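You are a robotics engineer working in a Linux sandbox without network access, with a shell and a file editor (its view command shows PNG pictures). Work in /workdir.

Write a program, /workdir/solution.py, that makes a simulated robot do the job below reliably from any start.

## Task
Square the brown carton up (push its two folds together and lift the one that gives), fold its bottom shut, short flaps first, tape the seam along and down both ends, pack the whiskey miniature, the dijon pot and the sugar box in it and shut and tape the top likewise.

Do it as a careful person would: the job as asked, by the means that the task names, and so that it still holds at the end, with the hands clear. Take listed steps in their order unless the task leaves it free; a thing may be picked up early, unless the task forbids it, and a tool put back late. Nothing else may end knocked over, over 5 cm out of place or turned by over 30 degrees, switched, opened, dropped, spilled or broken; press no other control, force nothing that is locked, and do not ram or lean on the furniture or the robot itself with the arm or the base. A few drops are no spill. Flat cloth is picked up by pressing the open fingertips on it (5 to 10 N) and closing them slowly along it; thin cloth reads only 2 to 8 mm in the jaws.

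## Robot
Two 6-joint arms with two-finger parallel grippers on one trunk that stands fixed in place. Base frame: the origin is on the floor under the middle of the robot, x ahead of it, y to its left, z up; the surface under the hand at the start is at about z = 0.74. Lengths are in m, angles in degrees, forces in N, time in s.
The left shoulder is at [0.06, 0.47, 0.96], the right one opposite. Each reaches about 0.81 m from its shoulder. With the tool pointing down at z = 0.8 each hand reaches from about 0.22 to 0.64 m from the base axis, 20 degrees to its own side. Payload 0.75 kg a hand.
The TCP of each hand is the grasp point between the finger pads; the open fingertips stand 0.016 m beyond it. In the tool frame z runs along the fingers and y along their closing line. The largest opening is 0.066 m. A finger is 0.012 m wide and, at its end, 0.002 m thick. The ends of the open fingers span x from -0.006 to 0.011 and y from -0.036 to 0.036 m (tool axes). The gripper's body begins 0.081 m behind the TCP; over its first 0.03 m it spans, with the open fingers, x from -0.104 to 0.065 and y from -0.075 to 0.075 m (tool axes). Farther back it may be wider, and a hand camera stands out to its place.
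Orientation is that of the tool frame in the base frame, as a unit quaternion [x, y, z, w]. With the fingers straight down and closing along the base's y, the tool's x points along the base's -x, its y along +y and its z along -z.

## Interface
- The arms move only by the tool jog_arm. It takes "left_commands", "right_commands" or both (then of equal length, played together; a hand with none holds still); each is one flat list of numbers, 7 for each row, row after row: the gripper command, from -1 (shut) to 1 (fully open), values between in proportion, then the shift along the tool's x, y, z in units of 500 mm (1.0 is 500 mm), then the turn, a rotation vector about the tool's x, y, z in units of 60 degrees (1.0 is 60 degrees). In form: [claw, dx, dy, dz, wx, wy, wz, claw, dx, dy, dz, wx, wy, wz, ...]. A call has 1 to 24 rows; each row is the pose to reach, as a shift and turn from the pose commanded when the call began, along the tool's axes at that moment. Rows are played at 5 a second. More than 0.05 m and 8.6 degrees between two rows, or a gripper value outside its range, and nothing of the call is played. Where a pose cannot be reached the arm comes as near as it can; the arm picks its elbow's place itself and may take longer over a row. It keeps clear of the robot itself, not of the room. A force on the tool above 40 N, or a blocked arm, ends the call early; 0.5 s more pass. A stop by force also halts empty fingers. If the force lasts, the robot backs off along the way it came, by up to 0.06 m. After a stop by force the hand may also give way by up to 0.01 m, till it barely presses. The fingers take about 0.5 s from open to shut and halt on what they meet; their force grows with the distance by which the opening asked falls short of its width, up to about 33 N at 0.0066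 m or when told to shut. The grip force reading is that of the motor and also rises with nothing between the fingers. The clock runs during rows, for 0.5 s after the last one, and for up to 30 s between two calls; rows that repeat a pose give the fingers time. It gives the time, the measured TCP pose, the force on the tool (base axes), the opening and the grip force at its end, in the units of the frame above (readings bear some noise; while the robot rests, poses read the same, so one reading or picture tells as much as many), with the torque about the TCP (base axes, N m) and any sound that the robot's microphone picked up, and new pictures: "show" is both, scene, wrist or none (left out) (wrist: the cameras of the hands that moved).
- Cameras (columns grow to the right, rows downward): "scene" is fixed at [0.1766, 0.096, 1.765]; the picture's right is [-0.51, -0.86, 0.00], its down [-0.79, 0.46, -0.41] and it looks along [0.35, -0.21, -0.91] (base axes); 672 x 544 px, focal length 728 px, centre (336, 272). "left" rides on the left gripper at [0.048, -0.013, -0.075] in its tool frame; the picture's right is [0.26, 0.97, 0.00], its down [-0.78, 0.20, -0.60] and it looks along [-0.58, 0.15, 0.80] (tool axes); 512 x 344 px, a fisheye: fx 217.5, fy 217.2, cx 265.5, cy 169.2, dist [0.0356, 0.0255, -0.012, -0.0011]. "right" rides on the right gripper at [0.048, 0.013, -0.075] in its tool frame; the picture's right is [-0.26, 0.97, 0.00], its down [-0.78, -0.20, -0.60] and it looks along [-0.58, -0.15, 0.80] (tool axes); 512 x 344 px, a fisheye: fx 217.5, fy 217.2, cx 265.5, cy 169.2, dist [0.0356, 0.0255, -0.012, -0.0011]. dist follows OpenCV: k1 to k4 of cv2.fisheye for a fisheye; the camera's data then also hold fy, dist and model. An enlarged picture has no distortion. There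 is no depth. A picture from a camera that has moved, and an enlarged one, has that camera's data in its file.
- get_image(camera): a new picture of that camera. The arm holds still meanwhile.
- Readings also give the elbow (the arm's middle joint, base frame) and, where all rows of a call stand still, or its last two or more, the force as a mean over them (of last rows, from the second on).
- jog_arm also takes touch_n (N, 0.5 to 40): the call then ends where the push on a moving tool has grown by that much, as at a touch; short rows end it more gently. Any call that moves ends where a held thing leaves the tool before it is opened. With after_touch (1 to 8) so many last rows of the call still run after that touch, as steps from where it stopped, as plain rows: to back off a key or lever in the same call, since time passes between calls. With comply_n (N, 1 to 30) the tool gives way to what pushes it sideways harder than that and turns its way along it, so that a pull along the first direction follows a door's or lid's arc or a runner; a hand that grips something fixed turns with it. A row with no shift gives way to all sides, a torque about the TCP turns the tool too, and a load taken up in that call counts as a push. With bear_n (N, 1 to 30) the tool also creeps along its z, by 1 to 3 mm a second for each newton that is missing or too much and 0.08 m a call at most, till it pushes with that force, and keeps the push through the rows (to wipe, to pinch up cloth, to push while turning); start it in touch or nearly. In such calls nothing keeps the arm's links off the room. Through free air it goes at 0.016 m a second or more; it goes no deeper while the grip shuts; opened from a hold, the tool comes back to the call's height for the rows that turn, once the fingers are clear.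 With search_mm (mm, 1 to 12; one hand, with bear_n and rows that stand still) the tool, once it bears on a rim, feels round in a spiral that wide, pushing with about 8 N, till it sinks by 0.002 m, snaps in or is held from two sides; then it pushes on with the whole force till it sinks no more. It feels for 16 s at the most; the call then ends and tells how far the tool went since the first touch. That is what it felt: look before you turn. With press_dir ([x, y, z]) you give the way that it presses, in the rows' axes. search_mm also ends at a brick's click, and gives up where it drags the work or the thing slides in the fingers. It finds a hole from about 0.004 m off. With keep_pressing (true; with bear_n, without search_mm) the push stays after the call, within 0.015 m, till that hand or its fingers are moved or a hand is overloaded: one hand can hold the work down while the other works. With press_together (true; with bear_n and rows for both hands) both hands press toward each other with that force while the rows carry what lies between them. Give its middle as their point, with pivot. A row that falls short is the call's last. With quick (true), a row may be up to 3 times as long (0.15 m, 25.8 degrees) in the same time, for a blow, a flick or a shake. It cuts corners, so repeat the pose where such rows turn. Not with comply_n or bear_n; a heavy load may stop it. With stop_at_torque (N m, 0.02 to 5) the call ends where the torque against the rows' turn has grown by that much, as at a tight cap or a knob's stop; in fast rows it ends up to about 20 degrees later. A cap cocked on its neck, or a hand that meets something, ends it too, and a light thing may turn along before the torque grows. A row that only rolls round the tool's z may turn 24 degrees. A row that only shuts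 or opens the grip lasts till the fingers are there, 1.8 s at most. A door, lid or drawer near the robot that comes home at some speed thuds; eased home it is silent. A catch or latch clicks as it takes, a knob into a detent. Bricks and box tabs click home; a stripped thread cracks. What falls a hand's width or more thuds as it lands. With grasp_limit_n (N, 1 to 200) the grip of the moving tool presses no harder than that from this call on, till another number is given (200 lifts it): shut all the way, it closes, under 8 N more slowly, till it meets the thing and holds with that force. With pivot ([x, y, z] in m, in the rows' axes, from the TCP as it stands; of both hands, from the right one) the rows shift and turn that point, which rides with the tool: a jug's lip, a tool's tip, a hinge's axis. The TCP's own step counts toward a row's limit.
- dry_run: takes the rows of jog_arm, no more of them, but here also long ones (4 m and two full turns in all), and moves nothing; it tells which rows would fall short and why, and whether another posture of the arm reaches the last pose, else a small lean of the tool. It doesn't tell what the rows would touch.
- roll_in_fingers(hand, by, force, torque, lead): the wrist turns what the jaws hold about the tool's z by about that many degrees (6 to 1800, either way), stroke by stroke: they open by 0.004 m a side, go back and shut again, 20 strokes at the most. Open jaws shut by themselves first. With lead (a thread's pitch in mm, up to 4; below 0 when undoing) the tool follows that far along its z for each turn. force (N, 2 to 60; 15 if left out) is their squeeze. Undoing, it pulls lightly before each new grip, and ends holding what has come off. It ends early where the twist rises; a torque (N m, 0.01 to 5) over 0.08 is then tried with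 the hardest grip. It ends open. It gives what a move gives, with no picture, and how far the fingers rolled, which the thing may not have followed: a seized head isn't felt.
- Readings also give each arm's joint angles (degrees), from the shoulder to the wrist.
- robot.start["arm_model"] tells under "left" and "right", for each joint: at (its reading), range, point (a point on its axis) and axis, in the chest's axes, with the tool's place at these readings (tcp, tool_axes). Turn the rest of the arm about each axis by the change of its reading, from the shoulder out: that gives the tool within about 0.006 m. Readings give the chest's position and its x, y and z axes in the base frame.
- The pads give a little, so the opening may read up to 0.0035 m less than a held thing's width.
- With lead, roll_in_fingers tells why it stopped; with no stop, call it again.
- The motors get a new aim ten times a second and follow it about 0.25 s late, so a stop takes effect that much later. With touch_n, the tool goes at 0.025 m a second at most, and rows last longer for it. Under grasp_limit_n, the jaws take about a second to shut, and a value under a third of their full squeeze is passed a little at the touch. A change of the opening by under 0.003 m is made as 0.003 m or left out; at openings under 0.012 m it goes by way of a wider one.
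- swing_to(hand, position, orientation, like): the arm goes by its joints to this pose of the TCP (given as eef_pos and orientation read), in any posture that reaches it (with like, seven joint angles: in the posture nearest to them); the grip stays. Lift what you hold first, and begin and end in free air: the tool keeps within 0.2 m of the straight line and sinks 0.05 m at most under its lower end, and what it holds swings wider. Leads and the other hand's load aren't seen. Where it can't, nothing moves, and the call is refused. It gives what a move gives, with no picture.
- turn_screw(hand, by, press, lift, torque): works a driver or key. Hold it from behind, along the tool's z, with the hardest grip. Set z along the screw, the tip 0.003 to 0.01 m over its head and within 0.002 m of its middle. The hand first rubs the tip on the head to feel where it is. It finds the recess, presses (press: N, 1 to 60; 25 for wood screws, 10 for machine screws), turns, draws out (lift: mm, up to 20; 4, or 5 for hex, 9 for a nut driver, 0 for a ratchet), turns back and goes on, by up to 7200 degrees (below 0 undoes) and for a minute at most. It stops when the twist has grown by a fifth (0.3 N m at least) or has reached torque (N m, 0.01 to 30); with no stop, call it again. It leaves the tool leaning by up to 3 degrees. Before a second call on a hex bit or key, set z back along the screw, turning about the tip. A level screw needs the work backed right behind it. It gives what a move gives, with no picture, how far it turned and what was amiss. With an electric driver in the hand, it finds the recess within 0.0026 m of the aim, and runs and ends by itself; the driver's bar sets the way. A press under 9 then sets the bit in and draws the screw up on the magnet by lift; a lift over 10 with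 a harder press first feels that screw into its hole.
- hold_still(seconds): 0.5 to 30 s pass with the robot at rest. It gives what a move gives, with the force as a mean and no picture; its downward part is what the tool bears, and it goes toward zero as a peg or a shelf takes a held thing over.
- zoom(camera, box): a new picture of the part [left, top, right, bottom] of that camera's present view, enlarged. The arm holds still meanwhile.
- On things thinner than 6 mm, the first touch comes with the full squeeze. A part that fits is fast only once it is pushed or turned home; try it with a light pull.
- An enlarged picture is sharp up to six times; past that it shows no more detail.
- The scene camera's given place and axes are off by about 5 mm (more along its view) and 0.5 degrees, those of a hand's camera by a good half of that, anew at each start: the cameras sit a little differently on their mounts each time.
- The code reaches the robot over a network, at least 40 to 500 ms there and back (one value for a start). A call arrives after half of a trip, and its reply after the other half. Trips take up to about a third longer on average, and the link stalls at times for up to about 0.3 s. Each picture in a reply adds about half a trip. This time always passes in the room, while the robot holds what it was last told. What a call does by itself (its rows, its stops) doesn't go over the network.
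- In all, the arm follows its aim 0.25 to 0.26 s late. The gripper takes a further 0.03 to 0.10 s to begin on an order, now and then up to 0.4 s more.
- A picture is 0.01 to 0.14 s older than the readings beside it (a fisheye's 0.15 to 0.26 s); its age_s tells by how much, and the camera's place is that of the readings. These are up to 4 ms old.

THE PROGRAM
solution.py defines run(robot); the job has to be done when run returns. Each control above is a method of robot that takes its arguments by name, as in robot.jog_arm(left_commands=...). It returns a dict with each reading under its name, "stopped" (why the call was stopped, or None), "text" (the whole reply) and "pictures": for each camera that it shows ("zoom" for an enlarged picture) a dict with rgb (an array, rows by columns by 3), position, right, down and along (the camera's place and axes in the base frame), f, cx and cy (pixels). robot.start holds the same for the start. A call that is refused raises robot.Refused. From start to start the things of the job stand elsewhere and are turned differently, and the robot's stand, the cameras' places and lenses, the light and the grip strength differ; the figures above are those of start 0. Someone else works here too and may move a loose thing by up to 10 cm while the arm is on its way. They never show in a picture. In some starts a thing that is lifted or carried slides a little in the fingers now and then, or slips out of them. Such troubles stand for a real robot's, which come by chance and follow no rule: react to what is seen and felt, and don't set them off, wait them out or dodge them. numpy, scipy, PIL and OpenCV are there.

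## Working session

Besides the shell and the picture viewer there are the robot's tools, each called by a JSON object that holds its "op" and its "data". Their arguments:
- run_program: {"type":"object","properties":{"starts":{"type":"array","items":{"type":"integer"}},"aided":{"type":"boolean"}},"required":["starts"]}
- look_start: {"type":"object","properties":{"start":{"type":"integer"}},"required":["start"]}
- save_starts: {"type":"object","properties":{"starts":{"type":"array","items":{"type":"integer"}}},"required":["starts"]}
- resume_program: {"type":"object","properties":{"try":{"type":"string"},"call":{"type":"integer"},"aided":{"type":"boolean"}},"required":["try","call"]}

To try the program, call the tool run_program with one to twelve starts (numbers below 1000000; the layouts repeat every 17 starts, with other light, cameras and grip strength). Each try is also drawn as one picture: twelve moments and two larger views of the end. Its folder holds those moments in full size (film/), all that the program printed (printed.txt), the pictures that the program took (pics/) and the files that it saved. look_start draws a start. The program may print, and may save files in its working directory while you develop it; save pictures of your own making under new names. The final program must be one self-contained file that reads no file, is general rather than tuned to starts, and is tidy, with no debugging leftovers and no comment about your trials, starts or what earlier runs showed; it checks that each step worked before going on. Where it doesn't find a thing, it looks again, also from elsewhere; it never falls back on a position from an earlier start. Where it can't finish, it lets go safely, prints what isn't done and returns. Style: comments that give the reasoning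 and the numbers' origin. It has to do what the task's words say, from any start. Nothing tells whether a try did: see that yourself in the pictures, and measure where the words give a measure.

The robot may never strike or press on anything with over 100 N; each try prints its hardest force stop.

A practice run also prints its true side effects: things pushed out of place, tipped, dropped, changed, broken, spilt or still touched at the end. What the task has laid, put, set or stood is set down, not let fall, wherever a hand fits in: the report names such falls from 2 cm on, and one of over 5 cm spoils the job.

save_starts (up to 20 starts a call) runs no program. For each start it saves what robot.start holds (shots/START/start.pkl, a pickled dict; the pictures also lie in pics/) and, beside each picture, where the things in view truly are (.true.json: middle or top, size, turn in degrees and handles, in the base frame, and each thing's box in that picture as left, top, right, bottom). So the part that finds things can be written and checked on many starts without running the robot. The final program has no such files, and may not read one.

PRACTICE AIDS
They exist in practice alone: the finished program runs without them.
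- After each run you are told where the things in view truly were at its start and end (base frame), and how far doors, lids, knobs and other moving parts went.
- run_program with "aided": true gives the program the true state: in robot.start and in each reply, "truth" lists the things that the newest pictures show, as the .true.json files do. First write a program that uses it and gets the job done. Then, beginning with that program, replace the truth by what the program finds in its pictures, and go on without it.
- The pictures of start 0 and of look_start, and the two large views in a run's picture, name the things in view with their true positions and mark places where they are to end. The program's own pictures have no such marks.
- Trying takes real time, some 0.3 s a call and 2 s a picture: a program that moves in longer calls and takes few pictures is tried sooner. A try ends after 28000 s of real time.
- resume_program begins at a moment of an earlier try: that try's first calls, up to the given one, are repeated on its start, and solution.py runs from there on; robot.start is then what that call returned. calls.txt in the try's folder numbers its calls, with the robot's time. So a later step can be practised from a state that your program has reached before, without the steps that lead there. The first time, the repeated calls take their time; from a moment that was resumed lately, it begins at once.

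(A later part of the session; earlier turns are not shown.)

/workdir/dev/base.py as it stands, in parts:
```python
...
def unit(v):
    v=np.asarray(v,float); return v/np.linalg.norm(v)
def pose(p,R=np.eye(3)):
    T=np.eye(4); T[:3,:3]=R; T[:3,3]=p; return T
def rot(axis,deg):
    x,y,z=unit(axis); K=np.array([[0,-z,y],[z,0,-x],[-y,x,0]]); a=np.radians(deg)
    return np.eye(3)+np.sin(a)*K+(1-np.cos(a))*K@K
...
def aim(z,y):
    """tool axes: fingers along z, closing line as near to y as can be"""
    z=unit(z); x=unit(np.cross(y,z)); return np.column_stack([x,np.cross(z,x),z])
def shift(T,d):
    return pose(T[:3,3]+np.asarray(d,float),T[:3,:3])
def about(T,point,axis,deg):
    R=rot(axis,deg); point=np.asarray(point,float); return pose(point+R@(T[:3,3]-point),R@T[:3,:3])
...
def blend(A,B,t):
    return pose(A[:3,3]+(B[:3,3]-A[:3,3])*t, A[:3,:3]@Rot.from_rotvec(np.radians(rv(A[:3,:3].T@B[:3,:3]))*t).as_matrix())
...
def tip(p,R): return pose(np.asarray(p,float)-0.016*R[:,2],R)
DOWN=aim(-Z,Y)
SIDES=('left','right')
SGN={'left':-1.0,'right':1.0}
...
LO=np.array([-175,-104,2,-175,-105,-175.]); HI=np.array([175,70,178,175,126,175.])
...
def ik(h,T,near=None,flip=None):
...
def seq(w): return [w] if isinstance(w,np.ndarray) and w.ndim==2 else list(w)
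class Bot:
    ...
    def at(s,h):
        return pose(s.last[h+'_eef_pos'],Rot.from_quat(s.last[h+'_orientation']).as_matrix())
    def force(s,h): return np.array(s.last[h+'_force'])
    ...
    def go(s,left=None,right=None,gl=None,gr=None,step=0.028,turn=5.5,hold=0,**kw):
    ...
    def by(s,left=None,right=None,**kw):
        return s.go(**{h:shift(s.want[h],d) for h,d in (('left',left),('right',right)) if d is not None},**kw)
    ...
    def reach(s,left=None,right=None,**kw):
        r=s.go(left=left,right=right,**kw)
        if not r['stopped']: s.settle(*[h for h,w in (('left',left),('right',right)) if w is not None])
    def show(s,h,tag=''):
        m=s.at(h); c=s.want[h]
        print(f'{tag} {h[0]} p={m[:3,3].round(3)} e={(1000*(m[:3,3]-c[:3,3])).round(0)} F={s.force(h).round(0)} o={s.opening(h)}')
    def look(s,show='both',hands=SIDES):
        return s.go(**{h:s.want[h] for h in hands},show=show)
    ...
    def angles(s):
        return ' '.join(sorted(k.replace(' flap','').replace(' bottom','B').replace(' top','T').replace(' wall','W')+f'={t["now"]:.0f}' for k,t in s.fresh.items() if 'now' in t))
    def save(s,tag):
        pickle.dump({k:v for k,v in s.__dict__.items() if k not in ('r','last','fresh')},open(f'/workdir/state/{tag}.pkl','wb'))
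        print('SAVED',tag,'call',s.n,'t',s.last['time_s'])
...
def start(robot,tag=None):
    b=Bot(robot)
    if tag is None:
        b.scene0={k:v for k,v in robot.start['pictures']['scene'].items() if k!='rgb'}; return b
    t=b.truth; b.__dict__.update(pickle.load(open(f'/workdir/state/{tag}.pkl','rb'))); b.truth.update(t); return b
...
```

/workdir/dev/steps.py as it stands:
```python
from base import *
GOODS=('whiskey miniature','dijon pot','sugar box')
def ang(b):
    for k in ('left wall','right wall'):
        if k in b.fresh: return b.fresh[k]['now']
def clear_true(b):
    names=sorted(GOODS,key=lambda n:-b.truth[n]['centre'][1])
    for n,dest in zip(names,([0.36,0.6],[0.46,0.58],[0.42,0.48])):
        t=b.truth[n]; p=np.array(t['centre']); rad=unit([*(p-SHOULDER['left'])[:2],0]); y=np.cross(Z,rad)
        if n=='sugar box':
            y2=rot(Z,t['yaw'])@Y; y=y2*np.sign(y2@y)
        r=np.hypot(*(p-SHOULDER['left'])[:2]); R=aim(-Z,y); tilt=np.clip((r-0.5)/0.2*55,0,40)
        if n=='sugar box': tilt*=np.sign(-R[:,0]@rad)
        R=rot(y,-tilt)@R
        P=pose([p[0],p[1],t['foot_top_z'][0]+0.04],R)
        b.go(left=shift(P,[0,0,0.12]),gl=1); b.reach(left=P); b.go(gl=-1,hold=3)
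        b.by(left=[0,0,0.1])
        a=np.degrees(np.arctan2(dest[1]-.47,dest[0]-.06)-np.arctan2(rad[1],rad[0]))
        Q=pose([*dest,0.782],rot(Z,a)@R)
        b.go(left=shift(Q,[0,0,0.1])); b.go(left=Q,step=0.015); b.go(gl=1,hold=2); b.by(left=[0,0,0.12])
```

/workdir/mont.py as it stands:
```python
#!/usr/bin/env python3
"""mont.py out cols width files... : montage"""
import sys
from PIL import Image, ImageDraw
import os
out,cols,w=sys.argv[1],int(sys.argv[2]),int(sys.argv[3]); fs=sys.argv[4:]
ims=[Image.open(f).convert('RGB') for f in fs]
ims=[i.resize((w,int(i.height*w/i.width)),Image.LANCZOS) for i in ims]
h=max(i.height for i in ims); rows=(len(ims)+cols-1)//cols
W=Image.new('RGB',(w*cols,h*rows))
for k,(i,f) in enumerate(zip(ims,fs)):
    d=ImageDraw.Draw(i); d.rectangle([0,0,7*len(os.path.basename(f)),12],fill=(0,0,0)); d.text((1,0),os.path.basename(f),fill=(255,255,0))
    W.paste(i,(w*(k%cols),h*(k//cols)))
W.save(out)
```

View /workdir/v/a.png

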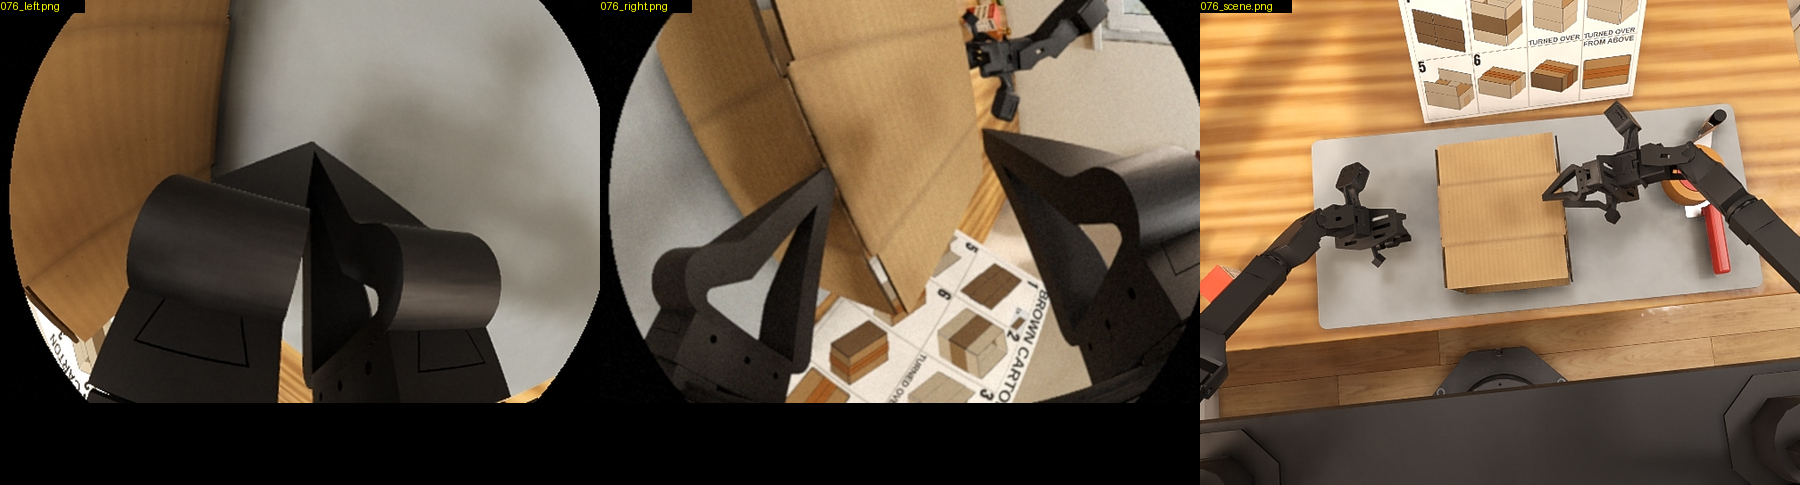

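```bash
cd /workdir; cat > solution.py <<'E'
import sys; sys.path.insert(0,'/workdir/dev')
from steps import *
def run(robot):
    b=start(robot,'square')
    RL=rot(X,-40)@DOWN
    b.by(left=[0,0.02,0.2]); b.go(left=tip([0.47,0.0,0.93],RL)); b.go(left=tip([0.47,0.0,0.893],RL),step=0.008,show='wrist'); b.show('left'); print(b.angles())
    b.by(right=[0,-0.02,0.0],step=0.004,show='wrist'); b.show('right'); print(b.angles(),b.truth['back wall']['centre'])
    b.by(right=[0,-0.03,0.02],step=0.006,show='wrist'); b.show('right'); print(b.angles(),b.truth['back wall']['centre'])
    c=np.array(b.truth['back wall']['centre']); 
    # fold the back bottom flap with the right hand's shut fingers
    piv=np.array([c[0]-0.051,c[1]-0.03,c[2]-0.002])
    def F(a,r=0.055):
        R=rot(Y,-np.interp(a,[0,90,140],[0,45,70]))@rot(X,25)@DOWN
        return tip(piv+rot(Y,-a)@[-r,0,0.005],R)
    b.go(right=shift(F(0),[0,0,0.05]),gr=-1); b.go(right=F(0))
    for top in (60,90,115,140):
        b.go(right=[F(a) for a in range(10,top+1,5)],step=0.008,show='wrist'); print(top,b.angles(),b.force('right').round(0))
        b.go(right=[F(a) for a in range(top,0,-10)],step=0.015,show='wrist'); print('   free',b.angles(),b.truth['back wall']['centre'])
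    b.look('both')
E
```

```text
(no output)
```

{"op": "resume_program", "data": {"try": "026_start5", "call": 58, "aided": true}}

```text
start 5: the program ran to its end; ended at 151 s after 17 calls; force stops 0; side effects: parcel back is still touched; picture: runs/027_start5/film.png
truly, at the start (base frame, m): brown carton middle [0.472, -0.029, 0.754], turned -90.0 degrees; whiskey miniature middle [0.428, 0.197, 0.792], turned 85.0 degrees; brown carton inside top [0.428, -0.029, 0.825], turned -90.0 degrees; dijon pot middle [0.527, 0.25, 0.785], turned -83.0 degrees; sugar box middle [0.621, 0.118, 0.791], turned 100.0 degrees; brown carton back bottom flap middle [0.385, -0.169, 0.763], turned to 0.0 degrees (shut 90.0, open 0.0); brown carton front bottom flap middle [0.386, -0.029, 0.754], turned to 0.0 degrees (shut 90.0, open 0.0); brown carton left bottom flap middle [0.39, 0.001, 0.76], turned to 0.0 degrees (shut 90.0, open 0.0); brown carton back wall middle [0.472, -0.169, 0.763], turned to 178.0 degrees (shut 90.0, open 0.0); brown carton left wall middle [0.472, 0.001, 0.76], turned to 2.0 degrees (shut 90.0, open 0.0); grey packing board middle [0.497, -0.1, 0.746], turned -90.0 degrees; brown carton back top flap middle [0.558, -0.17, 0.763], turned to 0.0 degrees (shut 90.0, open 0.0); brown carton left top flap middle [0.555, 0.0, 0.76], turned to 0.0 degrees (shut 90.0, open 0.0); brown carton front top flap middle [0.559, -0.03, 0.754], turned to 0.0 degrees (shut 90.0, open 0.0)
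truly, at the end (base frame, m): brown carton middle [0.514, 0.017, 0.754], turned -56.0 degrees; whiskey miniature middle [0.456, 0.58, 0.78], turned 137.0 degrees; dijon pot middle [0.356, 0.6, 0.773], turned -34.0 degrees; sugar box middle [0.412, 0.48, 0.779], turned 133.0 degrees; brown carton back wall middle [0.55, -0.037, 0.881], turned to 118.0 degrees (shut 90.0, open 0.0); brown carton back bottom flap middle [0.479, -0.085, 0.876], turned to 8.6 degrees (shut 90.0, open 0.0); brown carton left bottom flap middle [0.407, 0.028, 0.818], turned to 0.0 degrees (shut 90.0, open 0.0); brown carton left wall middle [0.475, 0.074, 0.819], turned to 62.0 degrees (shut 90.0, open 0.0); brown carton front bottom flap middle [0.442, -0.031, 0.754], turned to 1.3 degrees (shut 90.0, open 0.0); brown carton back top flap middle [0.622, 0.011, 0.882], turned to 0.0 degrees (shut 90.0, open 0.0); brown carton left top flap middle [0.544, 0.12, 0.819], turned to 0.0 degrees (shut 90.0, open 0.0); brown carton right wall middle [0.589, -0.095, 0.817], turned to 62.0 degrees (shut 90.0, open 0.0); brown carton right bottom flap middle [0.521, -0.141, 0.816], turned to -1.5 degrees (shut 90.0, open 0.0); grey packing board middle [0.497, -0.1, 0.746], turned -90.0 degrees; brown carton front top flap middle [0.585, 0.065, 0.755], turned to 0.7 degrees (shut 90.0, open 0.0); brown carton right top flap middle [0.657, -0.048, 0.817], turned to -0.0 degrees (shut 90.0, open 0.0)
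truly, parts that move: brown carton back bottom flap turns from 90 (shut) to 0 (open) degrees: 0 at the start, 0 to 30.7 on the way, 8.6 at the end; brown carton front bottom flap turns from 90 (shut) to 0 (open) degrees: 0 at the start, 0 to 1.6 on the way, 1.3 at the end; brown carton left bottom flap turns from 90 (shut) to 0 (open) degrees: 0 at the start, 0 to 0 on the way, 0 at the end; brown carton back wall turns from 90 (shut) to 0 (open) degrees: 178 at the start, 45 to 178 on the way, 118 at the end; brown carton left wall turns from 90 (shut) to 0 (open) degrees: 2 at the start, 2 to 135.1 on the way, 62 at the end; brown carton back top flap turns from 90 (shut) to 0 (open) degrees: 0 at the start, 0 to 0 on the way, 0 at the end; brown carton left top flap turns from 90 (shut) to 0 (open) degrees: 0 at the start, 0 to 0 on the way, 0 at the end; brown carton front top flap turns from 90 (shut) to 0 (open) degrees: 0 at the start, 0 to 0.8 on the way, 0.7 at the end
 l p=[0.468 0.006 0.921] e=[-2. -4. 16.] F=[ 1.  2. 15.] o=0.0
backB=0 backT=0 backW=88 frontB=0 leftB=0 leftT=0 leftW=92 rightB=0 rightT=-0 rightW=92
 r p=[ 0.469 -0.142  0.944] e=[-3.  5. -7.] F=[14. 13. -7.] o=0.066
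backB=0 backT=0 backW=91 frontB=0 leftB=0 leftT=0 leftW=89 rightB=0 rightT=-0 rightW=89 [0.471, -0.048, 0.905]
 r p=[ 0.467 -0.17   0.965] e=[-5.  7. -6.] F=[12. 10. -6.] o=0.066
backB=0 backT=0 backW=108 frontB=0 leftB=0 leftT=0 leftW=72 rightB=0 rightT=-0 rightW=72 [0.468, -0.077, 0.915]
60 backB=31 backT=0 backW=107 frontB=0 leftB=0 leftT=0 leftW=73 rightB=-7 rightT=-0 rightW=73 [-3. -1. 11.]
   free backB=12 backT=0 backW=108 frontB=1 leftB=0 leftT=0 leftW=72 rightB=-2 rightT=-0 rightW=72 [0.481, -0.085, 0.891]
90 backB=28 backT=0 backW=116 frontB=1 frontT=1 leftB=0 leftT=0 leftW=64 rightB=-10 rightT=-0 rightW=64 [-1. -0.  7.]
   free backB=13 backT=0 backW=116 frontB=2 leftB=0 leftT=0 leftW=64 rightB=-3 rightT=-0 rightW=64 [0.515, -0.074, 0.884]
115 backB=10 backT=0 backW=117 frontB=1 frontT=1 leftB=0 leftT=0 leftW=63 rightB=-2 rightT=-0 rightW=63 [ 0. -0.  5.]
   free backB=10 backT=0 backW=117 frontB=1 leftB=0 leftT=0 leftW=63 rightB=-2 rightT=-0 rightW=63 [0.542, -0.052, 0.882]
140 backB=3 backT=0 backW=118 frontB=1 frontT=1 leftB=0 leftT=0 leftW=62 rightB=-2 rightT=-0 rightW=62 [-7. -6.  4.]
   free backB=8 backT=0 backW=118 frontB=1 frontT=1 leftB=0 leftT=0 leftW=62 rightB=-2 rightT=-0 rightW=62 [0.55, -0.037, 0.881]
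```

```bash
cd /workdir; cat >> dev/steps.py <<'E'
def touch(b,h,d=0.03,n=6):
    b.by(**{h:[0,0,-0.004]},step=0.004)
    return b.by(**{h:[0,0,-d]},step=0.003,touch_n=n)
def drag_true(b,to):
    c=np.array(b.truth['back wall']['centre'])
    RR=rot(X,20)@DOWN
    p=np.array([c[0],c[1]+0.1,0.765])
    b.go(right=tip(p+[0,0,0.05],RR),gr=-1); b.go(right=tip(p+[0,0,0.015],RR)); touch(b,'right'); b.by(right=[0,0,-0.001])
    b.by(right=[to[0]-c[0],to[1]-0.14-c[1],0],step=0.015); b.by(right=[0,0,0.06],show='wrist')
def square_true(b,hh=0.008,push=0.055):
    c=np.array(b.truth['back wall']['centre']); x=c[0]; A=c[1]+0.24; C=c[1]-0.1
    L=lambda y,z,t=35: tip([x,y,z],rot(X,-t)@DOWN)
    R=lambda y,z,t=35: tip([x,y,z],rot(X,t)@DOWN)
    b.go(left=L(A+0.012,0.85),right=R(C-0.015,0.85),gl=-1,gr=-1)
    b.reach(left=L(A+0.012,0.775),right=R(C-0.015,0.775))
    z={}
    for h,F in (('left',L),('right',R)):
        touch(b,h); z[h]=0.752+b.at(h)[2,3]-F(0,0.752)[2,3]
    print(z)
    b.go(left=L(A+0.012,z['left']-0.001))
    zr=z['right']+hh; y0=C-0.005
    b.reach(right=R(y0-0.01,zr+0.004)); b.reach(right=R(y0,zr))
    b.go(right=R(C+push,zr),step=0.006,show='wrist'); print(ang(b),b.force('right').round(0),b.truth['back wall']['centre'])
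    b.by(right=[0,0,0.022],step=0.004,show='wrist'); print('lift',ang(b),b.force('right').round(0))
    def arc(th):
        o=np.interp(th,[10,30],[push,0.04])
        return R(C+o+0.14*(1-np.cos(np.radians(th))),zr-0.003+0.14*np.sin(np.radians(th)),np.interp(th,[20,80],[35,45]))
    for th in (20,35,60,80):
        b.go(right=arc(th),step=0.008,show='wrist'); print(th,ang(b),b.force('right').round(0))
    la=lambda f: L(A+0.012-0.2*(1-np.cos(np.radians(f))),z['left']+0.2*np.sin(np.radians(f)),np.interp(f,[0,20],[35,45]))
    for f in (10,25,35,42,46):
        b.go(left=la(f),right=arc(min(88,80+f/3)),step=0.008,show='wrist'); print(f,ang(b),b.force('left').round(0),b.force('right').round(0))
    b.go(left=[la(f) for f in (40,30,20,10)],step=0.008,show='wrist'); print(ang(b))
    b.go(left=shift(la(2),[0,0.005,0]),right=shift(arc(84),[0,-0.01,0]),step=0.008,show='wrist'); print(ang(b))
    b.by(left=[0,0.04,0.02],right=[0,-0.04,0.02],step=0.008,show='both'); print('free',ang(b),b.truth['back wall']['centre'],b.truth['left wall']['centre'])
E
cat > solution.py <<'E'
import sys; sys.path.insert(0,'/workdir/dev')
from steps import *
def run(robot):
    b=start(robot,'clear')
    drag_true(b,[0.46,0.04]); print(b.truth['back wall'])
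    b.save('dragged')
    square_true(b)
    b.save('square')
E
```

```text
(no output)
```

{"op": "resume_program", "data": {"try": "023_start5", "call": 32, "aided": true}}

```text
start 5: the program ran to its end; ended at 118 s after 36 calls; force stops 0; side effects: none; picture: runs/028_start5/film.png
truly, at the start (base frame, m): brown carton middle [0.472, -0.029, 0.754], turned -90.0 degrees; whiskey miniature middle [0.428, 0.197, 0.792], turned 85.0 degrees; brown carton inside top [0.428, -0.029, 0.825], turned -90.0 degrees; dijon pot middle [0.527, 0.25, 0.785], turned -83.0 degrees; sugar box middle [0.621, 0.118, 0.791], turned 100.0 degrees; brown carton back bottom flap middle [0.385, -0.169, 0.763], turned to 0.0 degrees (shut 90.0, open 0.0); brown carton front bottom flap middle [0.386, -0.029, 0.754], turned to 0.0 degrees (shut 90.0, open 0.0); brown carton left bottom flap middle [0.39, 0.001, 0.76], turned to 0.0 degrees (shut 90.0, open 0.0); brown carton back wall middle [0.472, -0.169, 0.763], turned to 178.0 degrees (shut 90.0, open 0.0); brown carton left wall middle [0.472, 0.001, 0.76], turned to 2.0 degrees (shut 90.0, open 0.0); grey packing board middle [0.497, -0.1, 0.746], turned -90.0 degrees; brown carton back top flap middle [0.558, -0.17, 0.763], turned to 0.0 degrees (shut 90.0, open 0.0); brown carton left top flap middle [0.555, 0.0, 0.76], turned to 0.0 degrees (shut 90.0, open 0.0); brown carton front top flap middle [0.559, -0.03, 0.754], turned to 0.0 degrees (shut 90.0, open 0.0)
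truly, at the end (base frame, m): brown carton middle [0.466, 0.02, 0.754], turned -90.0 degrees; whiskey miniature middle [0.456, 0.58, 0.78], turned 137.0 degrees; brown carton inside top [0.422, 0.02, 0.825], turned -90.0 degrees; dijon pot middle [0.356, 0.6, 0.773], turned -34.0 degrees; sugar box middle [0.412, 0.48, 0.779], turned 133.0 degrees; brown carton left wall middle [0.466, 0.119, 0.826], turned to 87.0 degrees (shut 90.0, open 0.0); brown carton right wall middle [0.467, -0.085, 0.826], turned to 87.0 degrees (shut 90.0, open 0.0); brown carton back wall middle [0.466, 0.013, 0.897], turned to 93.0 degrees (shut 90.0, open 0.0); brown carton left bottom flap middle [0.383, 0.118, 0.826], turned to 0.0 degrees (shut 90.0, open 0.0); brown carton right bottom flap middle [0.384, -0.085, 0.825], turned to 0.0 degrees (shut 90.0, open 0.0); brown carton left top flap middle [0.548, 0.119, 0.826], turned to 0.0 degrees (shut 90.0, open 0.0); brown carton right top flap middle [0.549, -0.085, 0.825], turned to -0.0 degrees (shut 90.0, open 0.0); brown carton back bottom flap middle [0.38, 0.013, 0.897], turned to 0.0 degrees (shut 90.0, open 0.0); brown carton back top flap middle [0.553, 0.014, 0.897], turned to 0.0 degrees (shut 90.0, open 0.0); grey packing board middle [0.497, -0.1, 0.746], turned -90.0 degrees; brown carton front bottom flap middle [0.38, 0.02, 0.754], turned to 0.0 degrees (shut 90.0, open 0.0)
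truly, parts that move: brown carton back bottom flap turns from 90 (shut) to 0 (open) degrees: 0 at the start, 0 to 0 on the way, 0 at the end; brown carton front bottom flap turns from 90 (shut) to 0 (open) degrees: 0 at the start, 0 to 0 on the way, 0 at the end; brown carton left bottom flap turns from 90 (shut) to 0 (open) degrees: 0 at the start, 0 to 0 on the way, 0 at the end; brown carton back wall turns from 90 (shut) to 0 (open) degrees: 178 at the start, 45 to 178 on the way, 93 at the end; brown carton left wall turns from 90 (shut) to 0 (open) degrees: 2 at the start, 2 to 135 on the way, 87 at the end; brown carton back top flap turns from 90 (shut) to 0 (open) degrees: 0 at the start, 0 to 0 on the way, 0 at the end; brown carton left top flap turns from 90 (shut) to 0 (open) degrees: 0 at the start, 0 to 0 on the way, 0 at the end; brown carton front top flap turns from 90 (shut) to 0 (open) degrees: 0 at the start, 0 to 0.5 on the way, 0.5 at the end
{'name': 'brown carton back wall', 'centre': [0.462, -0.103, 0.763], 'moves': 'turns', 'axis': [-1.0, 0.01, 0.0], 'pivot': [0.461, -0.203, 0.761], 'now': 178.0, 'shut_open': [90.0, 0.0]}
SAVED dragged call 39 t 71.4
{'left': np.float64(0.756493567291376), 'right': np.float64(0.749593567291376)}
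2.0 [-10. -28.  12.] [0.474, -0.079, 0.762]
lift 9.1 [ 12. -16.  -5.]
20 20.8 [ -2. -18.  -1.]
35 37.8 [ -1. -11.  -2.]
60 67.6 [-2. -5. -2.]
80 85.4 [-13. -19.   7.]
10 98.6 [11.  2. -6.] [-10. -15.   4.]
25 119.4 [ 2.  4. -5.] [ -9. -13.   4.]
35 132.3 [-1.  6. -4.] [-10. -13.   3.]
42 135.0 [-1.  8. -6.] [ -9. -16.   6.]
46 135.0 [-6. 15. -8.] [ -8. -17.   8.]
125.7
108.5
free 87.0 [0.466, 0.013, 0.897] [0.466, 0.119, 0.826]
SAVED square call 68 t 117.9
```

```bash
cd /workdir
cat > solution.py <<'E'
import sys; sys.path.insert(0,'/workdir/dev')
from steps import *
def run(robot):
    b=start(robot,'square')
    RL=rot(X,-40)@DOWN
    b.by(left=[0,0.02,0.2]); b.go(left=tip([0.45,0.04,0.93],RL)); b.go(left=tip([0.45,0.04,0.91],RL)); touch(b,'left'); b.by(left=[0,0,-0.003]); b.show('left')
    c=np.array(b.truth['right bottom flap']['pivot']); print(c)
    def F(a,r=0.055):
        R=rot(Z,-np.interp(a,[0,90,140],[0,50,75]))@rot(X,62)@DOWN
        return tip(c+rot(Z,-a)@[-r,-0.006,0.0],R)
    b.by(right=[0,-0.05,0])
    b.go(right=shift(F(0),[0,-0.04,0]),gr=-1); b.go(right=F(0))
    for top in (30,60,90,115,140):
        b.go(right=[F(a) for a in range(10,top+1,5)],step=0.008,show='wrist'); print(top,b.angles(),b.force('right').round(0))
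        b.go(right=[F(a) for a in range(top,-10,-10)],step=0.015,show='wrist'); print('   free',b.angles(),b.truth['back wall']['centre'])
    b.look('both')
E
```

```text
(no output)
```

{"op": "resume_program", "data": {"try": "028_start5", "call": 68, "aided": true}}

```text
start 5: the program ran to its end; ended at 159 s after 22 calls; force stops 0; side effects: parcel back is still touched; parcel right bottom is still touched; picture: runs/029_start5/film.png
truly, at the start (base frame, m): brown carton middle [0.472, -0.029, 0.754], turned -90.0 degrees; whiskey miniature middle [0.428, 0.197, 0.792], turned 85.0 degrees; brown carton inside top [0.428, -0.029, 0.825], turned -90.0 degrees; dijon pot middle [0.527, 0.25, 0.785], turned -83.0 degrees; sugar box middle [0.621, 0.118, 0.791], turned 100.0 degrees; brown carton back bottom flap middle [0.385, -0.169, 0.763], turned to 0.0 degrees (shut 90.0, open 0.0); brown carton front bottom flap middle [0.386, -0.029, 0.754], turned to 0.0 degrees (shut 90.0, open 0.0); brown carton left bottom flap middle [0.39, 0.001, 0.76], turned to 0.0 degrees (shut 90.0, open 0.0); brown carton back wall middle [0.472, -0.169, 0.763], turned to 178.0 degrees (shut 90.0, open 0.0); brown carton left wall middle [0.472, 0.001, 0.76], turned to 2.0 degrees (shut 90.0, open 0.0); grey packing board middle [0.497, -0.1, 0.746], turned -90.0 degrees; brown carton back top flap middle [0.558, -0.17, 0.763], turned to 0.0 degrees (shut 90.0, open 0.0); brown carton left top flap middle [0.555, 0.0, 0.76], turned to 0.0 degrees (shut 90.0, open 0.0); brown carton front top flap middle [0.559, -0.03, 0.754], turned to 0.0 degrees (shut 90.0, open 0.0)
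truly, at the end (base frame, m): whiskey miniature middle [0.456, 0.58, 0.78], turned 137.0 degrees; sugar box middle [0.412, 0.48, 0.779], turned 133.0 degrees; brown carton back wall middle [0.476, 0.032, 0.888], turned to 110.9 degrees (shut 90.0, open 0.0); brown carton right bottom flap middle [0.375, -0.017, 0.821], turned to 1.4 degrees (shut 90.0, open 0.0); brown carton back bottom flap middle [0.393, 0.057, 0.888], turned to 0.0 degrees (shut 90.0, open 0.0); brown carton right wall middle [0.453, -0.042, 0.82], turned to 69.1 degrees (shut 90.0, open 0.0); brown carton back top flap middle [0.558, 0.006, 0.888], turned to 0.0 degrees (shut 90.0, open 0.0); brown carton right top flap middle [0.532, -0.066, 0.82], turned to -0.0 degrees (shut 90.0, open 0.0); grey packing board middle [0.497, -0.099, 0.746], turned -90.0 degrees; brown carton left wall middle [0.513, 0.153, 0.822], turned to 69.1 degrees (shut 90.0, open 0.0); brown carton left bottom flap middle [0.434, 0.177, 0.822], turned to 0.0 degrees (shut 90.0, open 0.0); brown carton front bottom flap middle [0.408, 0.105, 0.754], turned to 0.0 degrees (shut 90.0, open 0.0); brown carton left top flap middle [0.591, 0.129, 0.822], turned to 0.0 degrees (shut 90.0, open 0.0); red tape gun middle [0.494, -0.414, 0.781], turned 0.0 degrees; carton leaflet middle [0.804, -0.112, 0.873], turned -88.0 degrees
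truly, parts that move: brown carton back bottom flap turns from 90 (shut) to 0 (open) degrees: 0 at the start, 0 to 0 on the way, 0 at the end; brown carton front bottom flap turns from 90 (shut) to 0 (open) degrees: 0 at the start, 0 to 0.1 on the way, 0 at the end; brown carton left bottom flap turns from 90 (shut) to 0 (open) degrees: 0 at the start, 0 to 0 on the way, 0 at the end; brown carton back wall turns from 90 (shut) to 0 (open) degrees: 178 at the start, 45 to 178 on the way, 110.9 at the end; brown carton left wall turns from 90 (shut) to 0 (open) degrees: 2 at the start, 2 to 135 on the way, 69.1 at the end; brown carton back top flap turns from 90 (shut) to 0 (open) degrees: 0 at the start, 0 to 0 on the way, 0 at the end; brown carton left top flap turns from 90 (shut) to 0 (open) degrees: 0 at the start, 0 to 0 on the way, 0 at the end; brown carton front top flap turns from 90 (shut) to 0 (open) degrees: 0 at the start, 0 to 0.5 on the way, 0.5 at the end
 l p=[0.448 0.045 0.916] e=[-0. -1.  3.] F=[ 0. -0.  8.] o=0.0
[ 0.42  -0.087  0.825]
30 backB=0 backT=0 backW=104 frontB=0 leftB=0 leftT=0 leftW=76 rightB=2 rightT=-0 rightW=76 [ 8.  3. -3.]
   free backB=0 backT=0 backW=104 frontB=0 leftB=0 leftT=0 leftW=76 rightB=1 rightT=-0 rightW=76 [0.462, 0.006, 0.893]
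60 backB=0 backT=0 backW=108 frontB=0 leftB=0 leftT=0 leftW=72 rightB=2 rightT=-0 rightW=72 [-5. -9.  4.]
   free backB=0 backT=0 backW=108 frontB=0 leftB=0 leftT=0 leftW=72 rightB=2 rightT=-0 rightW=72 [0.468, 0.018, 0.89]
  >> ['right hand out of reach, approached as far as the arm can: row 14 (row 14: joint 4 at its end (1 is at the shoulder); short by 0.004 m and 3.0 degrees)']
90 backB=0 backT=0 backW=109 frontB=0 leftB=0 leftT=0 leftW=71 rightB=2 rightT=-0 rightW=71 [ -5. -10.   3.]
  >> ['right hand out of reach, approached as far as the arm can: row 1 (row 1: joint 4 at its end (1 is at the shoulder); short by 0.013 m and 5.0 degrees)']
   free backB=0 backT=0 backW=110 frontB=0 leftB=0 leftT=0 leftW=70 rightB=2 rightT=-0 rightW=70 [0.47, 0.022, 0.889]
  >> ['right hand out of reach, approached as far as the arm can: row 5 (row 5: joint 4 at its end (1 is at the shoulder); short by 0.004 m and 3.0 degrees)']
115 backB=0 backT=0 backW=110 frontB=0 leftB=0 leftT=0 leftW=70 rightB=2 rightT=-0 rightW=70 [ -6. -10.   4.]
  >> ['right hand out of reach, approached as far as the arm can: row 1 (row 1: joint 4 at its end (1 is at the shoulder); short by 0.01 m and 5.0 degrees)']
   free backB=0 backT=0 backW=110 frontB=0 leftB=0 leftT=0 leftW=70 rightB=2 rightT=-0 rightW=70 [0.476, 0.032, 0.889]
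  >> ['right hand out of reach, approached as far as the arm can: row 2 (row 2: joint 4 at its end (1 is at the shoulder); short by 0.004 m and 3.0 degrees)']
140 backB=0 backT=0 backW=111 frontB=0 leftB=0 leftT=0 leftW=69 rightB=1 rightT=-0 rightW=69 [-4. -8.  4.]
  >> ['right hand out of reach, approached as far as the arm can: row 1 (row 1: joint 4 at its end (1 is at the shoulder); short by 0.008 m and 5.0 degrees)']
   free backB=0 backT=0 backW=111 frontB=0 leftB=0 leftT=0 leftW=69 rightB=1 rightT=-0 rightW=69 [0.476, 0.032, 0.888]
```

```bash
cd /workdir; cat >> dev/steps.py <<'E'
def chk(h,Ts,tag='',near=None):
    qs=[]; Ts=seq(Ts); P=[Ts[0]]
    for A,B in zip(Ts,Ts[1:]): P+=[blend(A,B,t) for t in np.linspace(0,1,9)[1:]]
    for T in P:
        q=ik(h,T,near)
        if q is None: print(tag,h,'OUT',T[:3,3].round(3)); return
        qs.append(q); near=q
    qs=np.array(qs); bad=((qs<LO)|(qs>HI)).any()
    print(tag,h,'LIMIT' if bad else 'ok',' '.join(f'{a:.0f}..{b:.0f}' for a,b in zip(qs.min(0),qs.max(0))))
def box_true(b):
    """carton frame: origin in the middle of the walls, x along the long walls (to the left wall), y front->back wall, z bottom->top"""
    T=b.fresh; g=lambda k:np.array(T[k]['centre'])
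    walls={'left':'left wall','right':'right wall','back':'back wall','front':'brown carton'}
    have={k:g(v) for k,v in walls.items() if v in T}
    if 'left' in have and 'right' in have: c=(have['left']+have['right'])/2; ex=unit(have['left']-have['right'])
    else: c=ex=None
    ez=None
    for k in ('left wall','right wall','back wall'):
        if k in T: ez=-np.array(T[k]['axis'])
    if c is None:
        f=[v for k,v in T.items() if k.startswith(('back ','front ')) and 'flap' in k]
        if not f or ez is None: return None
        s={'back bottom':-1,'front bottom':1,'back top':1,'front top':-1}[f[0]['name'][13:-5]]
        ex=s*np.array(f[0]['axis']); ey=np.cross(ez,ex)
        c=np.mean([have[k]-o for k,o in (('left',0.1018*ex),('right',-0.1018*ex),('back',0.0718*ey),('front',-0.0718*ey)) if k in have],0)
    ez=unit(ez-ex*(ez@ex)); return pose(c,np.column_stack([ex,np.cross(ez,ex),ez]))
def hold_pose(h,c,roll,tilt,gap_,yaw=0):
    """open fingertips on the carton's end walls; roll turns about y"""
    s=-SGN[h]
    R=rot(Y,roll)@rot(X,-s*-tilt)@aim(-s*Y,s*X)
    T=tip(np.asarray(c)+s*gap_*Y,R)
    return about(T,c,Z,yaw)
E
python3 - <<'E'
import sys; sys.path.insert(0,'/workdir/dev')
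from steps import *
c=np.array([0.45,0,0.826])
for h in SIDES:
    T=hold_pose(h,c,0,25,0.1); print(T[:3,:3].round(2))
    for flip in (0,180):
        chk(h,[hold_pose(h,c+[0,0,z],r,t,0.1)@pose([0,0,0],rot(Z,flip)) for z,r,t in ((0,0,25),(0.1,0,0),(0.1,45,0),(0.1,90,0),(0.05,90,0))],flip)
        chk(h,[hold_pose(h,c+[0,0,z],r,t,0.1)@pose([0,0,0],rot(Z,flip)) for z,r,t in ((0.05,0,25),(0.1,0,0),(0.1,90,0),(0.1,180,0),(0.0,180,-25))],flip)
        chk(h,[hold_pose(h,c+[0,0,z],r,t,0.1)@pose([0,0,0],rot(Z,flip)) for z,r,t in ((0.05,0,25),(0.1,0,0),(0.1,-90,0),(0.1,-180,0),(0.0,-180,-25))],flip)
E
```

```text
[[ 0.    1.    0.  ]
 [ 0.42  0.   -0.91]
 [-0.91  0.   -0.42]]
0 left ok 22..24 38..46 101..103 92..108 56..78 -143..-53
0 left ok 22..24 33..40 101..103 87..107 56..77 -143..44
0 left LIMIT 22..24 33..40 101..103 87..107 56..77 -323..-128
180 left ok 22..24 38..46 101..103 92..108 56..78 37..127
180 left LIMIT 22..24 33..40 101..103 87..107 56..77 37..224
180 left ok 22..24 33..40 101..103 87..107 56..77 -143..52
[[ 0.   -1.    0.  ]
 [-0.42  0.    0.91]
 [-0.91  0.   -0.42]]
0 right ok 22..24 38..46 101..103 92..108 56..78 -143..-53
0 right ok 22..24 33..40 101..103 87..107 56..77 -143..44
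0 right LIMIT 22..24 33..40 101..103 87..107 56..77 -323..-128
180 right ok 22..24 38..46 101..103 92..108 56..78 37..127
180 right LIMIT 22..24 33..40 101..103 87..107 56..77 37..224
180 right ok 22..24 33..40 101..103 87..107 56..77 -143..52
```

```bash
cd /workdir; cat >> dev/steps.py <<'E'
def stand_true(b,to):
    b.look('wrist'); B=box_true(b); c=B[:3,3]; print(B.round(3))
    H=lambda c,r,t,g: {h:hold_pose(h,c,r,t,g) for h in SIDES}
    b.by(left=[0,0.03,0.1],right=[0,-0.03,0.0],gl=1,gr=1)
    b.go(**H(c+[0,0,0.05],0,30,0.16))
    b.reach(**H(c,0,25,0.125))
    b.go(**H(c,0,25,0.095),step=0.004,show='both'); b.show('left'); b.show('right'); print(b.angles())
    to=np.array([*to,0.873])
    W=[H(p,r,t,0.095) for p,r,t in ((c+[0,0,0.03],0,20),(to+[0,0,0.05],0,0),(to+[0,0,0.05],30,0),(to+[0,0,0.05],60,0),(to+[0,0,0.05],90,0),(to+[0,0,0.01],90,0))]
    b.go(**{h:[w[h] for w in W] for h in SIDES},step=0.012,show='both'); b.show('left'); b.show('right'); print(b.angles(),box_true(b).round(3))
    b.go(**H(to-[0,0,0.002],90,0,0.095),step=0.004)
    b.go(**H(to,90,0,0.14),step=0.008,show='both'); print(b.angles(),box_true(b).round(3))
def short_true(b,B,tops=(135,),r=0.048):
    up=Z; ex=B[:3,0]; rim=B[:3,3]+Z*0.047
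    def F(h,a,off=0.006):
        s=-SGN[h]; out=s*ex*np.sign(ex[1]); ax=np.cross(out,Z)   # turning up about ax goes inward
        piv=rim+out*0.100; Rf=rot(ax,a)
        t=np.interp(a,[0,45,90,135],[70,55,40,35])
        z=-(np.cos(np.radians(t))*Z+np.sin(np.radians(t))*out); R=aim(z,ax)
        if R[2,0]<0: R=aim(z,-ax)
        return tip(piv+Rf@(r*Z+off*out),R)
    return F
E
cat > solution.py <<'E'
import sys; sys.path.insert(0,'/workdir/dev')
from steps import *
def run(robot):
    b=start(robot,'square')
    stand_true(b,[0.43,-0.02])
    b.save('stand')
    B=box_true(b); F=short_true(b,B)
    for h in SIDES: chk(h,[b.want[h],F(h,0,0.04),F(h,45),F(h,90),F(h,135)],near=b.q(h))
    b.go(**{h:F(h,0,0.04) for h in SIDES},gl=-1,gr=-1)
    b.reach(**{h:F(h,0,0.012) for h in SIDES})
    for top in (30,60,90,115,145):
        b.go(**{h:[F(h,a) for a in range(0,top+1,5)] for h in SIDES},step=0.008,show='wrist'); print(top,b.angles(),b.force('right').round(0))
        b.go(**{h:[F(h,a) for a in range(top,-15,-10)] for h in SIDES},step=0.015,show='wrist'); print('   free',b.angles(),box_true(b)[:3,3])
    b.look('both')
    b.save('short')
E
```

```text
(no output)
```

{"op": "resume_program", "data": {"try": "028_start5", "call": 68, "aided": true}}

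```text
start 5: the program ran to its end; ended at 191 s after 30 calls; force stops 0; side effects: none; picture: runs/030_start5/film.png
truly, at the start (base frame, m): brown carton middle [0.472, -0.029, 0.754], turned -90.0 degrees; whiskey miniature middle [0.428, 0.197, 0.792], turned 85.0 degrees; brown carton inside top [0.428, -0.029, 0.825], turned -90.0 degrees; dijon pot middle [0.527, 0.25, 0.785], turned -83.0 degrees; sugar box middle [0.621, 0.118, 0.791], turned 100.0 degrees; brown carton back bottom flap middle [0.385, -0.169, 0.763], turned to 0.0 degrees (shut 90.0, open 0.0); brown carton front bottom flap middle [0.386, -0.029, 0.754], turned to 0.0 degrees (shut 90.0, open 0.0); brown carton left bottom flap middle [0.39, 0.001, 0.76], turned to 0.0 degrees (shut 90.0, open 0.0); brown carton back wall middle [0.472, -0.169, 0.763], turned to 178.0 degrees (shut 90.0, open 0.0); brown carton left wall middle [0.472, 0.001, 0.76], turned to 2.0 degrees (shut 90.0, open 0.0); grey packing board middle [0.497, -0.1, 0.746], turned -90.0 degrees; brown carton back top flap middle [0.558, -0.17, 0.763], turned to 0.0 degrees (shut 90.0, open 0.0); brown carton left top flap middle [0.555, 0.0, 0.76], turned to 0.0 degrees (shut 90.0, open 0.0); brown carton front top flap middle [0.559, -0.03, 0.754], turned to 0.0 degrees (shut 90.0, open 0.0)
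truly, at the end (base frame, m): whiskey miniature middle [0.456, 0.58, 0.78], turned 137.0 degrees; brown carton inside top [0.36, 0.078, 0.825], turned -87.0 degrees; sugar box middle [0.412, 0.48, 0.779], turned 133.0 degrees; brown carton back wall middle [0.409, 0.001, 0.872], turned to 125.3 degrees (shut 90.0, open 0.0); brown carton left wall middle [0.4, 0.142, 0.814], turned to 54.7 degrees (shut 90.0, open 0.0); brown carton left bottom flap middle [0.318, 0.137, 0.814], turned to 0.0 degrees (shut 90.0, open 0.0); brown carton back bottom flap middle [0.323, -0.005, 0.872], turned to 0.0 degrees (shut 90.0, open 0.0); brown carton left top flap middle [0.483, 0.147, 0.814], turned to 0.0 degrees (shut 90.0, open 0.0); brown carton back top flap middle [0.495, 0.006, 0.872], turned to 0.0 degrees (shut 90.0, open 0.0); brown carton right wall middle [0.412, -0.061, 0.812], turned to 54.7 degrees (shut 90.0, open 0.0); brown carton right top flap middle [0.495, -0.056, 0.812], turned to -0.0 degrees (shut 90.0, open 0.0); brown carton right bottom flap middle [0.33, -0.065, 0.812], turned to 0.0 degrees (shut 90.0, open 0.0); brown carton front bottom flap middle [0.318, 0.076, 0.754], turned to 0.4 degrees (shut 90.0, open 0.0); brown carton front top flap middle [0.49, 0.086, 0.754], turned to 0.5 degrees (shut 90.0, open 0.0); grey packing board middle [0.497, -0.1, 0.746], turned -90.0 degrees; red tape gun middle [0.494, -0.414, 0.781], turned 0.0 degrees
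truly, parts that move: brown carton back bottom flap turns from 90 (shut) to 0 (open) degrees: 0 at the start, 0 to 0 on the way, 0 at the end; brown carton front bottom flap turns from 90 (shut) to 0 (open) degrees: 0 at the start, 0 to 0.4 on the way, 0.4 at the end; brown carton left bottom flap turns from 90 (shut) to 0 (open) degrees: 0 at the start, 0 to 0 on the way, 0 at the end; brown carton back wall turns from 90 (shut) to 0 (open) degrees: 178 at the start, 93 to 178 on the way, 125.3 at the end; brown carton left wall turns from 90 (shut) to 0 (open) degrees: 2 at the start, 2 to 87 on the way, 54.7 at the end; brown carton back top flap turns from 90 (shut) to 0 (open) degrees: 0 at the start, 0 to 0 on the way, 0 at the end; brown carton left top flap turns from 90 (shut) to 0 (open) degrees: 0 at the start, 0 to 0 on the way, 0 at the end; brown carton front top flap turns from 90 (shut) to 0 (open) degrees: 0 at the start, 0 to 0.5 on the way, 0.5 at the end
[[-0.005  0.     1.     0.466]
 [ 1.    -0.     0.005  0.017]
 [ 0.     1.     0.     0.826]
 [ 0.     0.     0.     1.   ]]
 l p=[0.468 0.134 0.829] e=[ 2.  7. -4.] F=[-8.  8.  4.] o=0.066
 r p=[ 0.469 -0.099  0.83 ] e=[ 3. -6. -3.] F=[-9. -8.  4.] o=0.066
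backB=0 backT=0 backW=105 frontB=0 frontT=0 leftB=0 leftT=0 leftW=75 rightB=0 rightT=-0 rightW=75
 l p=[0.434 0.096 0.889] e=[4. 5. 6.] F=[-8. 10. 11.] o=0.065
 r p=[ 0.436 -0.142  0.881] e=[  7. -11.  -2.] F=[ -7. -10.   7.] o=0.066
backB=0 backT=0 backW=100 frontB=0 leftB=0 leftT=0 leftW=80 rightB=0 rightT=-0 rightW=80 [[-0.059 -0.008  0.998  0.416]
 [ 0.989  0.137  0.059 -0.026]
 [-0.137  0.991  0.     0.84 ]
 [ 0.     0.     0.     1.   ]]
backB=0 backT=0 backW=96 frontB=0 leftB=0 leftT=0 leftW=84 rightB=0 rightT=-0 rightW=84 [[-0.029  0.     1.     0.411]
 [ 1.    -0.005  0.029 -0.024]
 [ 0.005  1.    -0.     0.825]
 [ 0.     0.     0.     1.   ]]
SAVED stand call 80 t 142.2
 left ok 20..42 22..44 90..117 41..110 39..81 -63..105
 right ok 14..36 22..43 96..117 45..103 42..84 -64..94
30 backB=0 backT=0 backW=96 frontB=0 frontT=0 leftB=0 leftT=0 leftW=84 rightB=0 rightT=-0 rightW=84 [-1. -2. -5.]
   free backB=0 backT=0 backW=96 frontB=0 frontT=0 leftB=0 leftT=0 leftW=84 rightB=0 rightT=-0 rightW=84 [ 0.411  -0.024   0.8255]
60 backB=0 backT=0 backW=107 frontB=0 frontT=0 leftB=0 leftT=0 leftW=73 rightB=0 rightT=-0 rightW=73 [-9. -6.  2.]
   free backB=0 backT=0 backW=108 frontB=0 frontT=0 leftB=0 leftT=0 leftW=72 rightB=0 rightT=-0 rightW=72 [ 0.412  -0.0385  0.8225]
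90 backB=0 backT=0 backW=124 frontB=0 frontT=0 leftB=0 leftT=0 leftW=56 rightB=0 rightT=-0 rightW=56 [-8. -9.  3.]
   free backB=0 backT=0 backW=120 frontB=0 frontT=0 leftB=0 leftT=0 leftW=60 rightB=0 rightT=-0 rightW=60 [ 0.412  -0.0345  0.816 ]
115 backB=0 backT=0 backW=138 frontB=0 frontT=0 leftB=0 leftT=0 leftW=42 rightB=0 rightT=-0 rightW=42 [-6. -7.  4.]
   free backB=0 backT=0 backW=120 frontB=0 frontT=0 leftB=0 leftT=0 leftW=60 rightB=0 rightT=-0 rightW=60 [ 0.411  -0.0115  0.816 ]
145 backB=0 backT=0 backW=149 frontB=0 frontT=0 leftB=0 leftT=0 leftW=31 rightB=0 rightT=-0 rightW=31 [3. 2. 4.]
   free backB=0 backT=0 backW=125 frontB=0 frontT=0 leftB=0 leftT=0 leftW=55 rightB=0 rightT=-0 rightW=55 [0.406  0.0405 0.813 ]
SAVED short call 98 t 190.4
```

```bash
cd /workdir; ls runs/030_start5/pics | grep png | sed -n 1,200p | tail -42 | head -16 | tr '\n' ' '; python3 mont.py v/a.png 3 520 $(ls runs/030_start5/pics/*.png | tail -32 | head -9)
```

```text
091_left.png 091_right.png 091_scene.png 092_left.png 092_right.png 100_left.png 100_right.png 100_scene.png 102_left.png 102_right.png 102_scene.png 104_left.png 104_right.png 104_scene.png 111_left.png 111_right.png 
```

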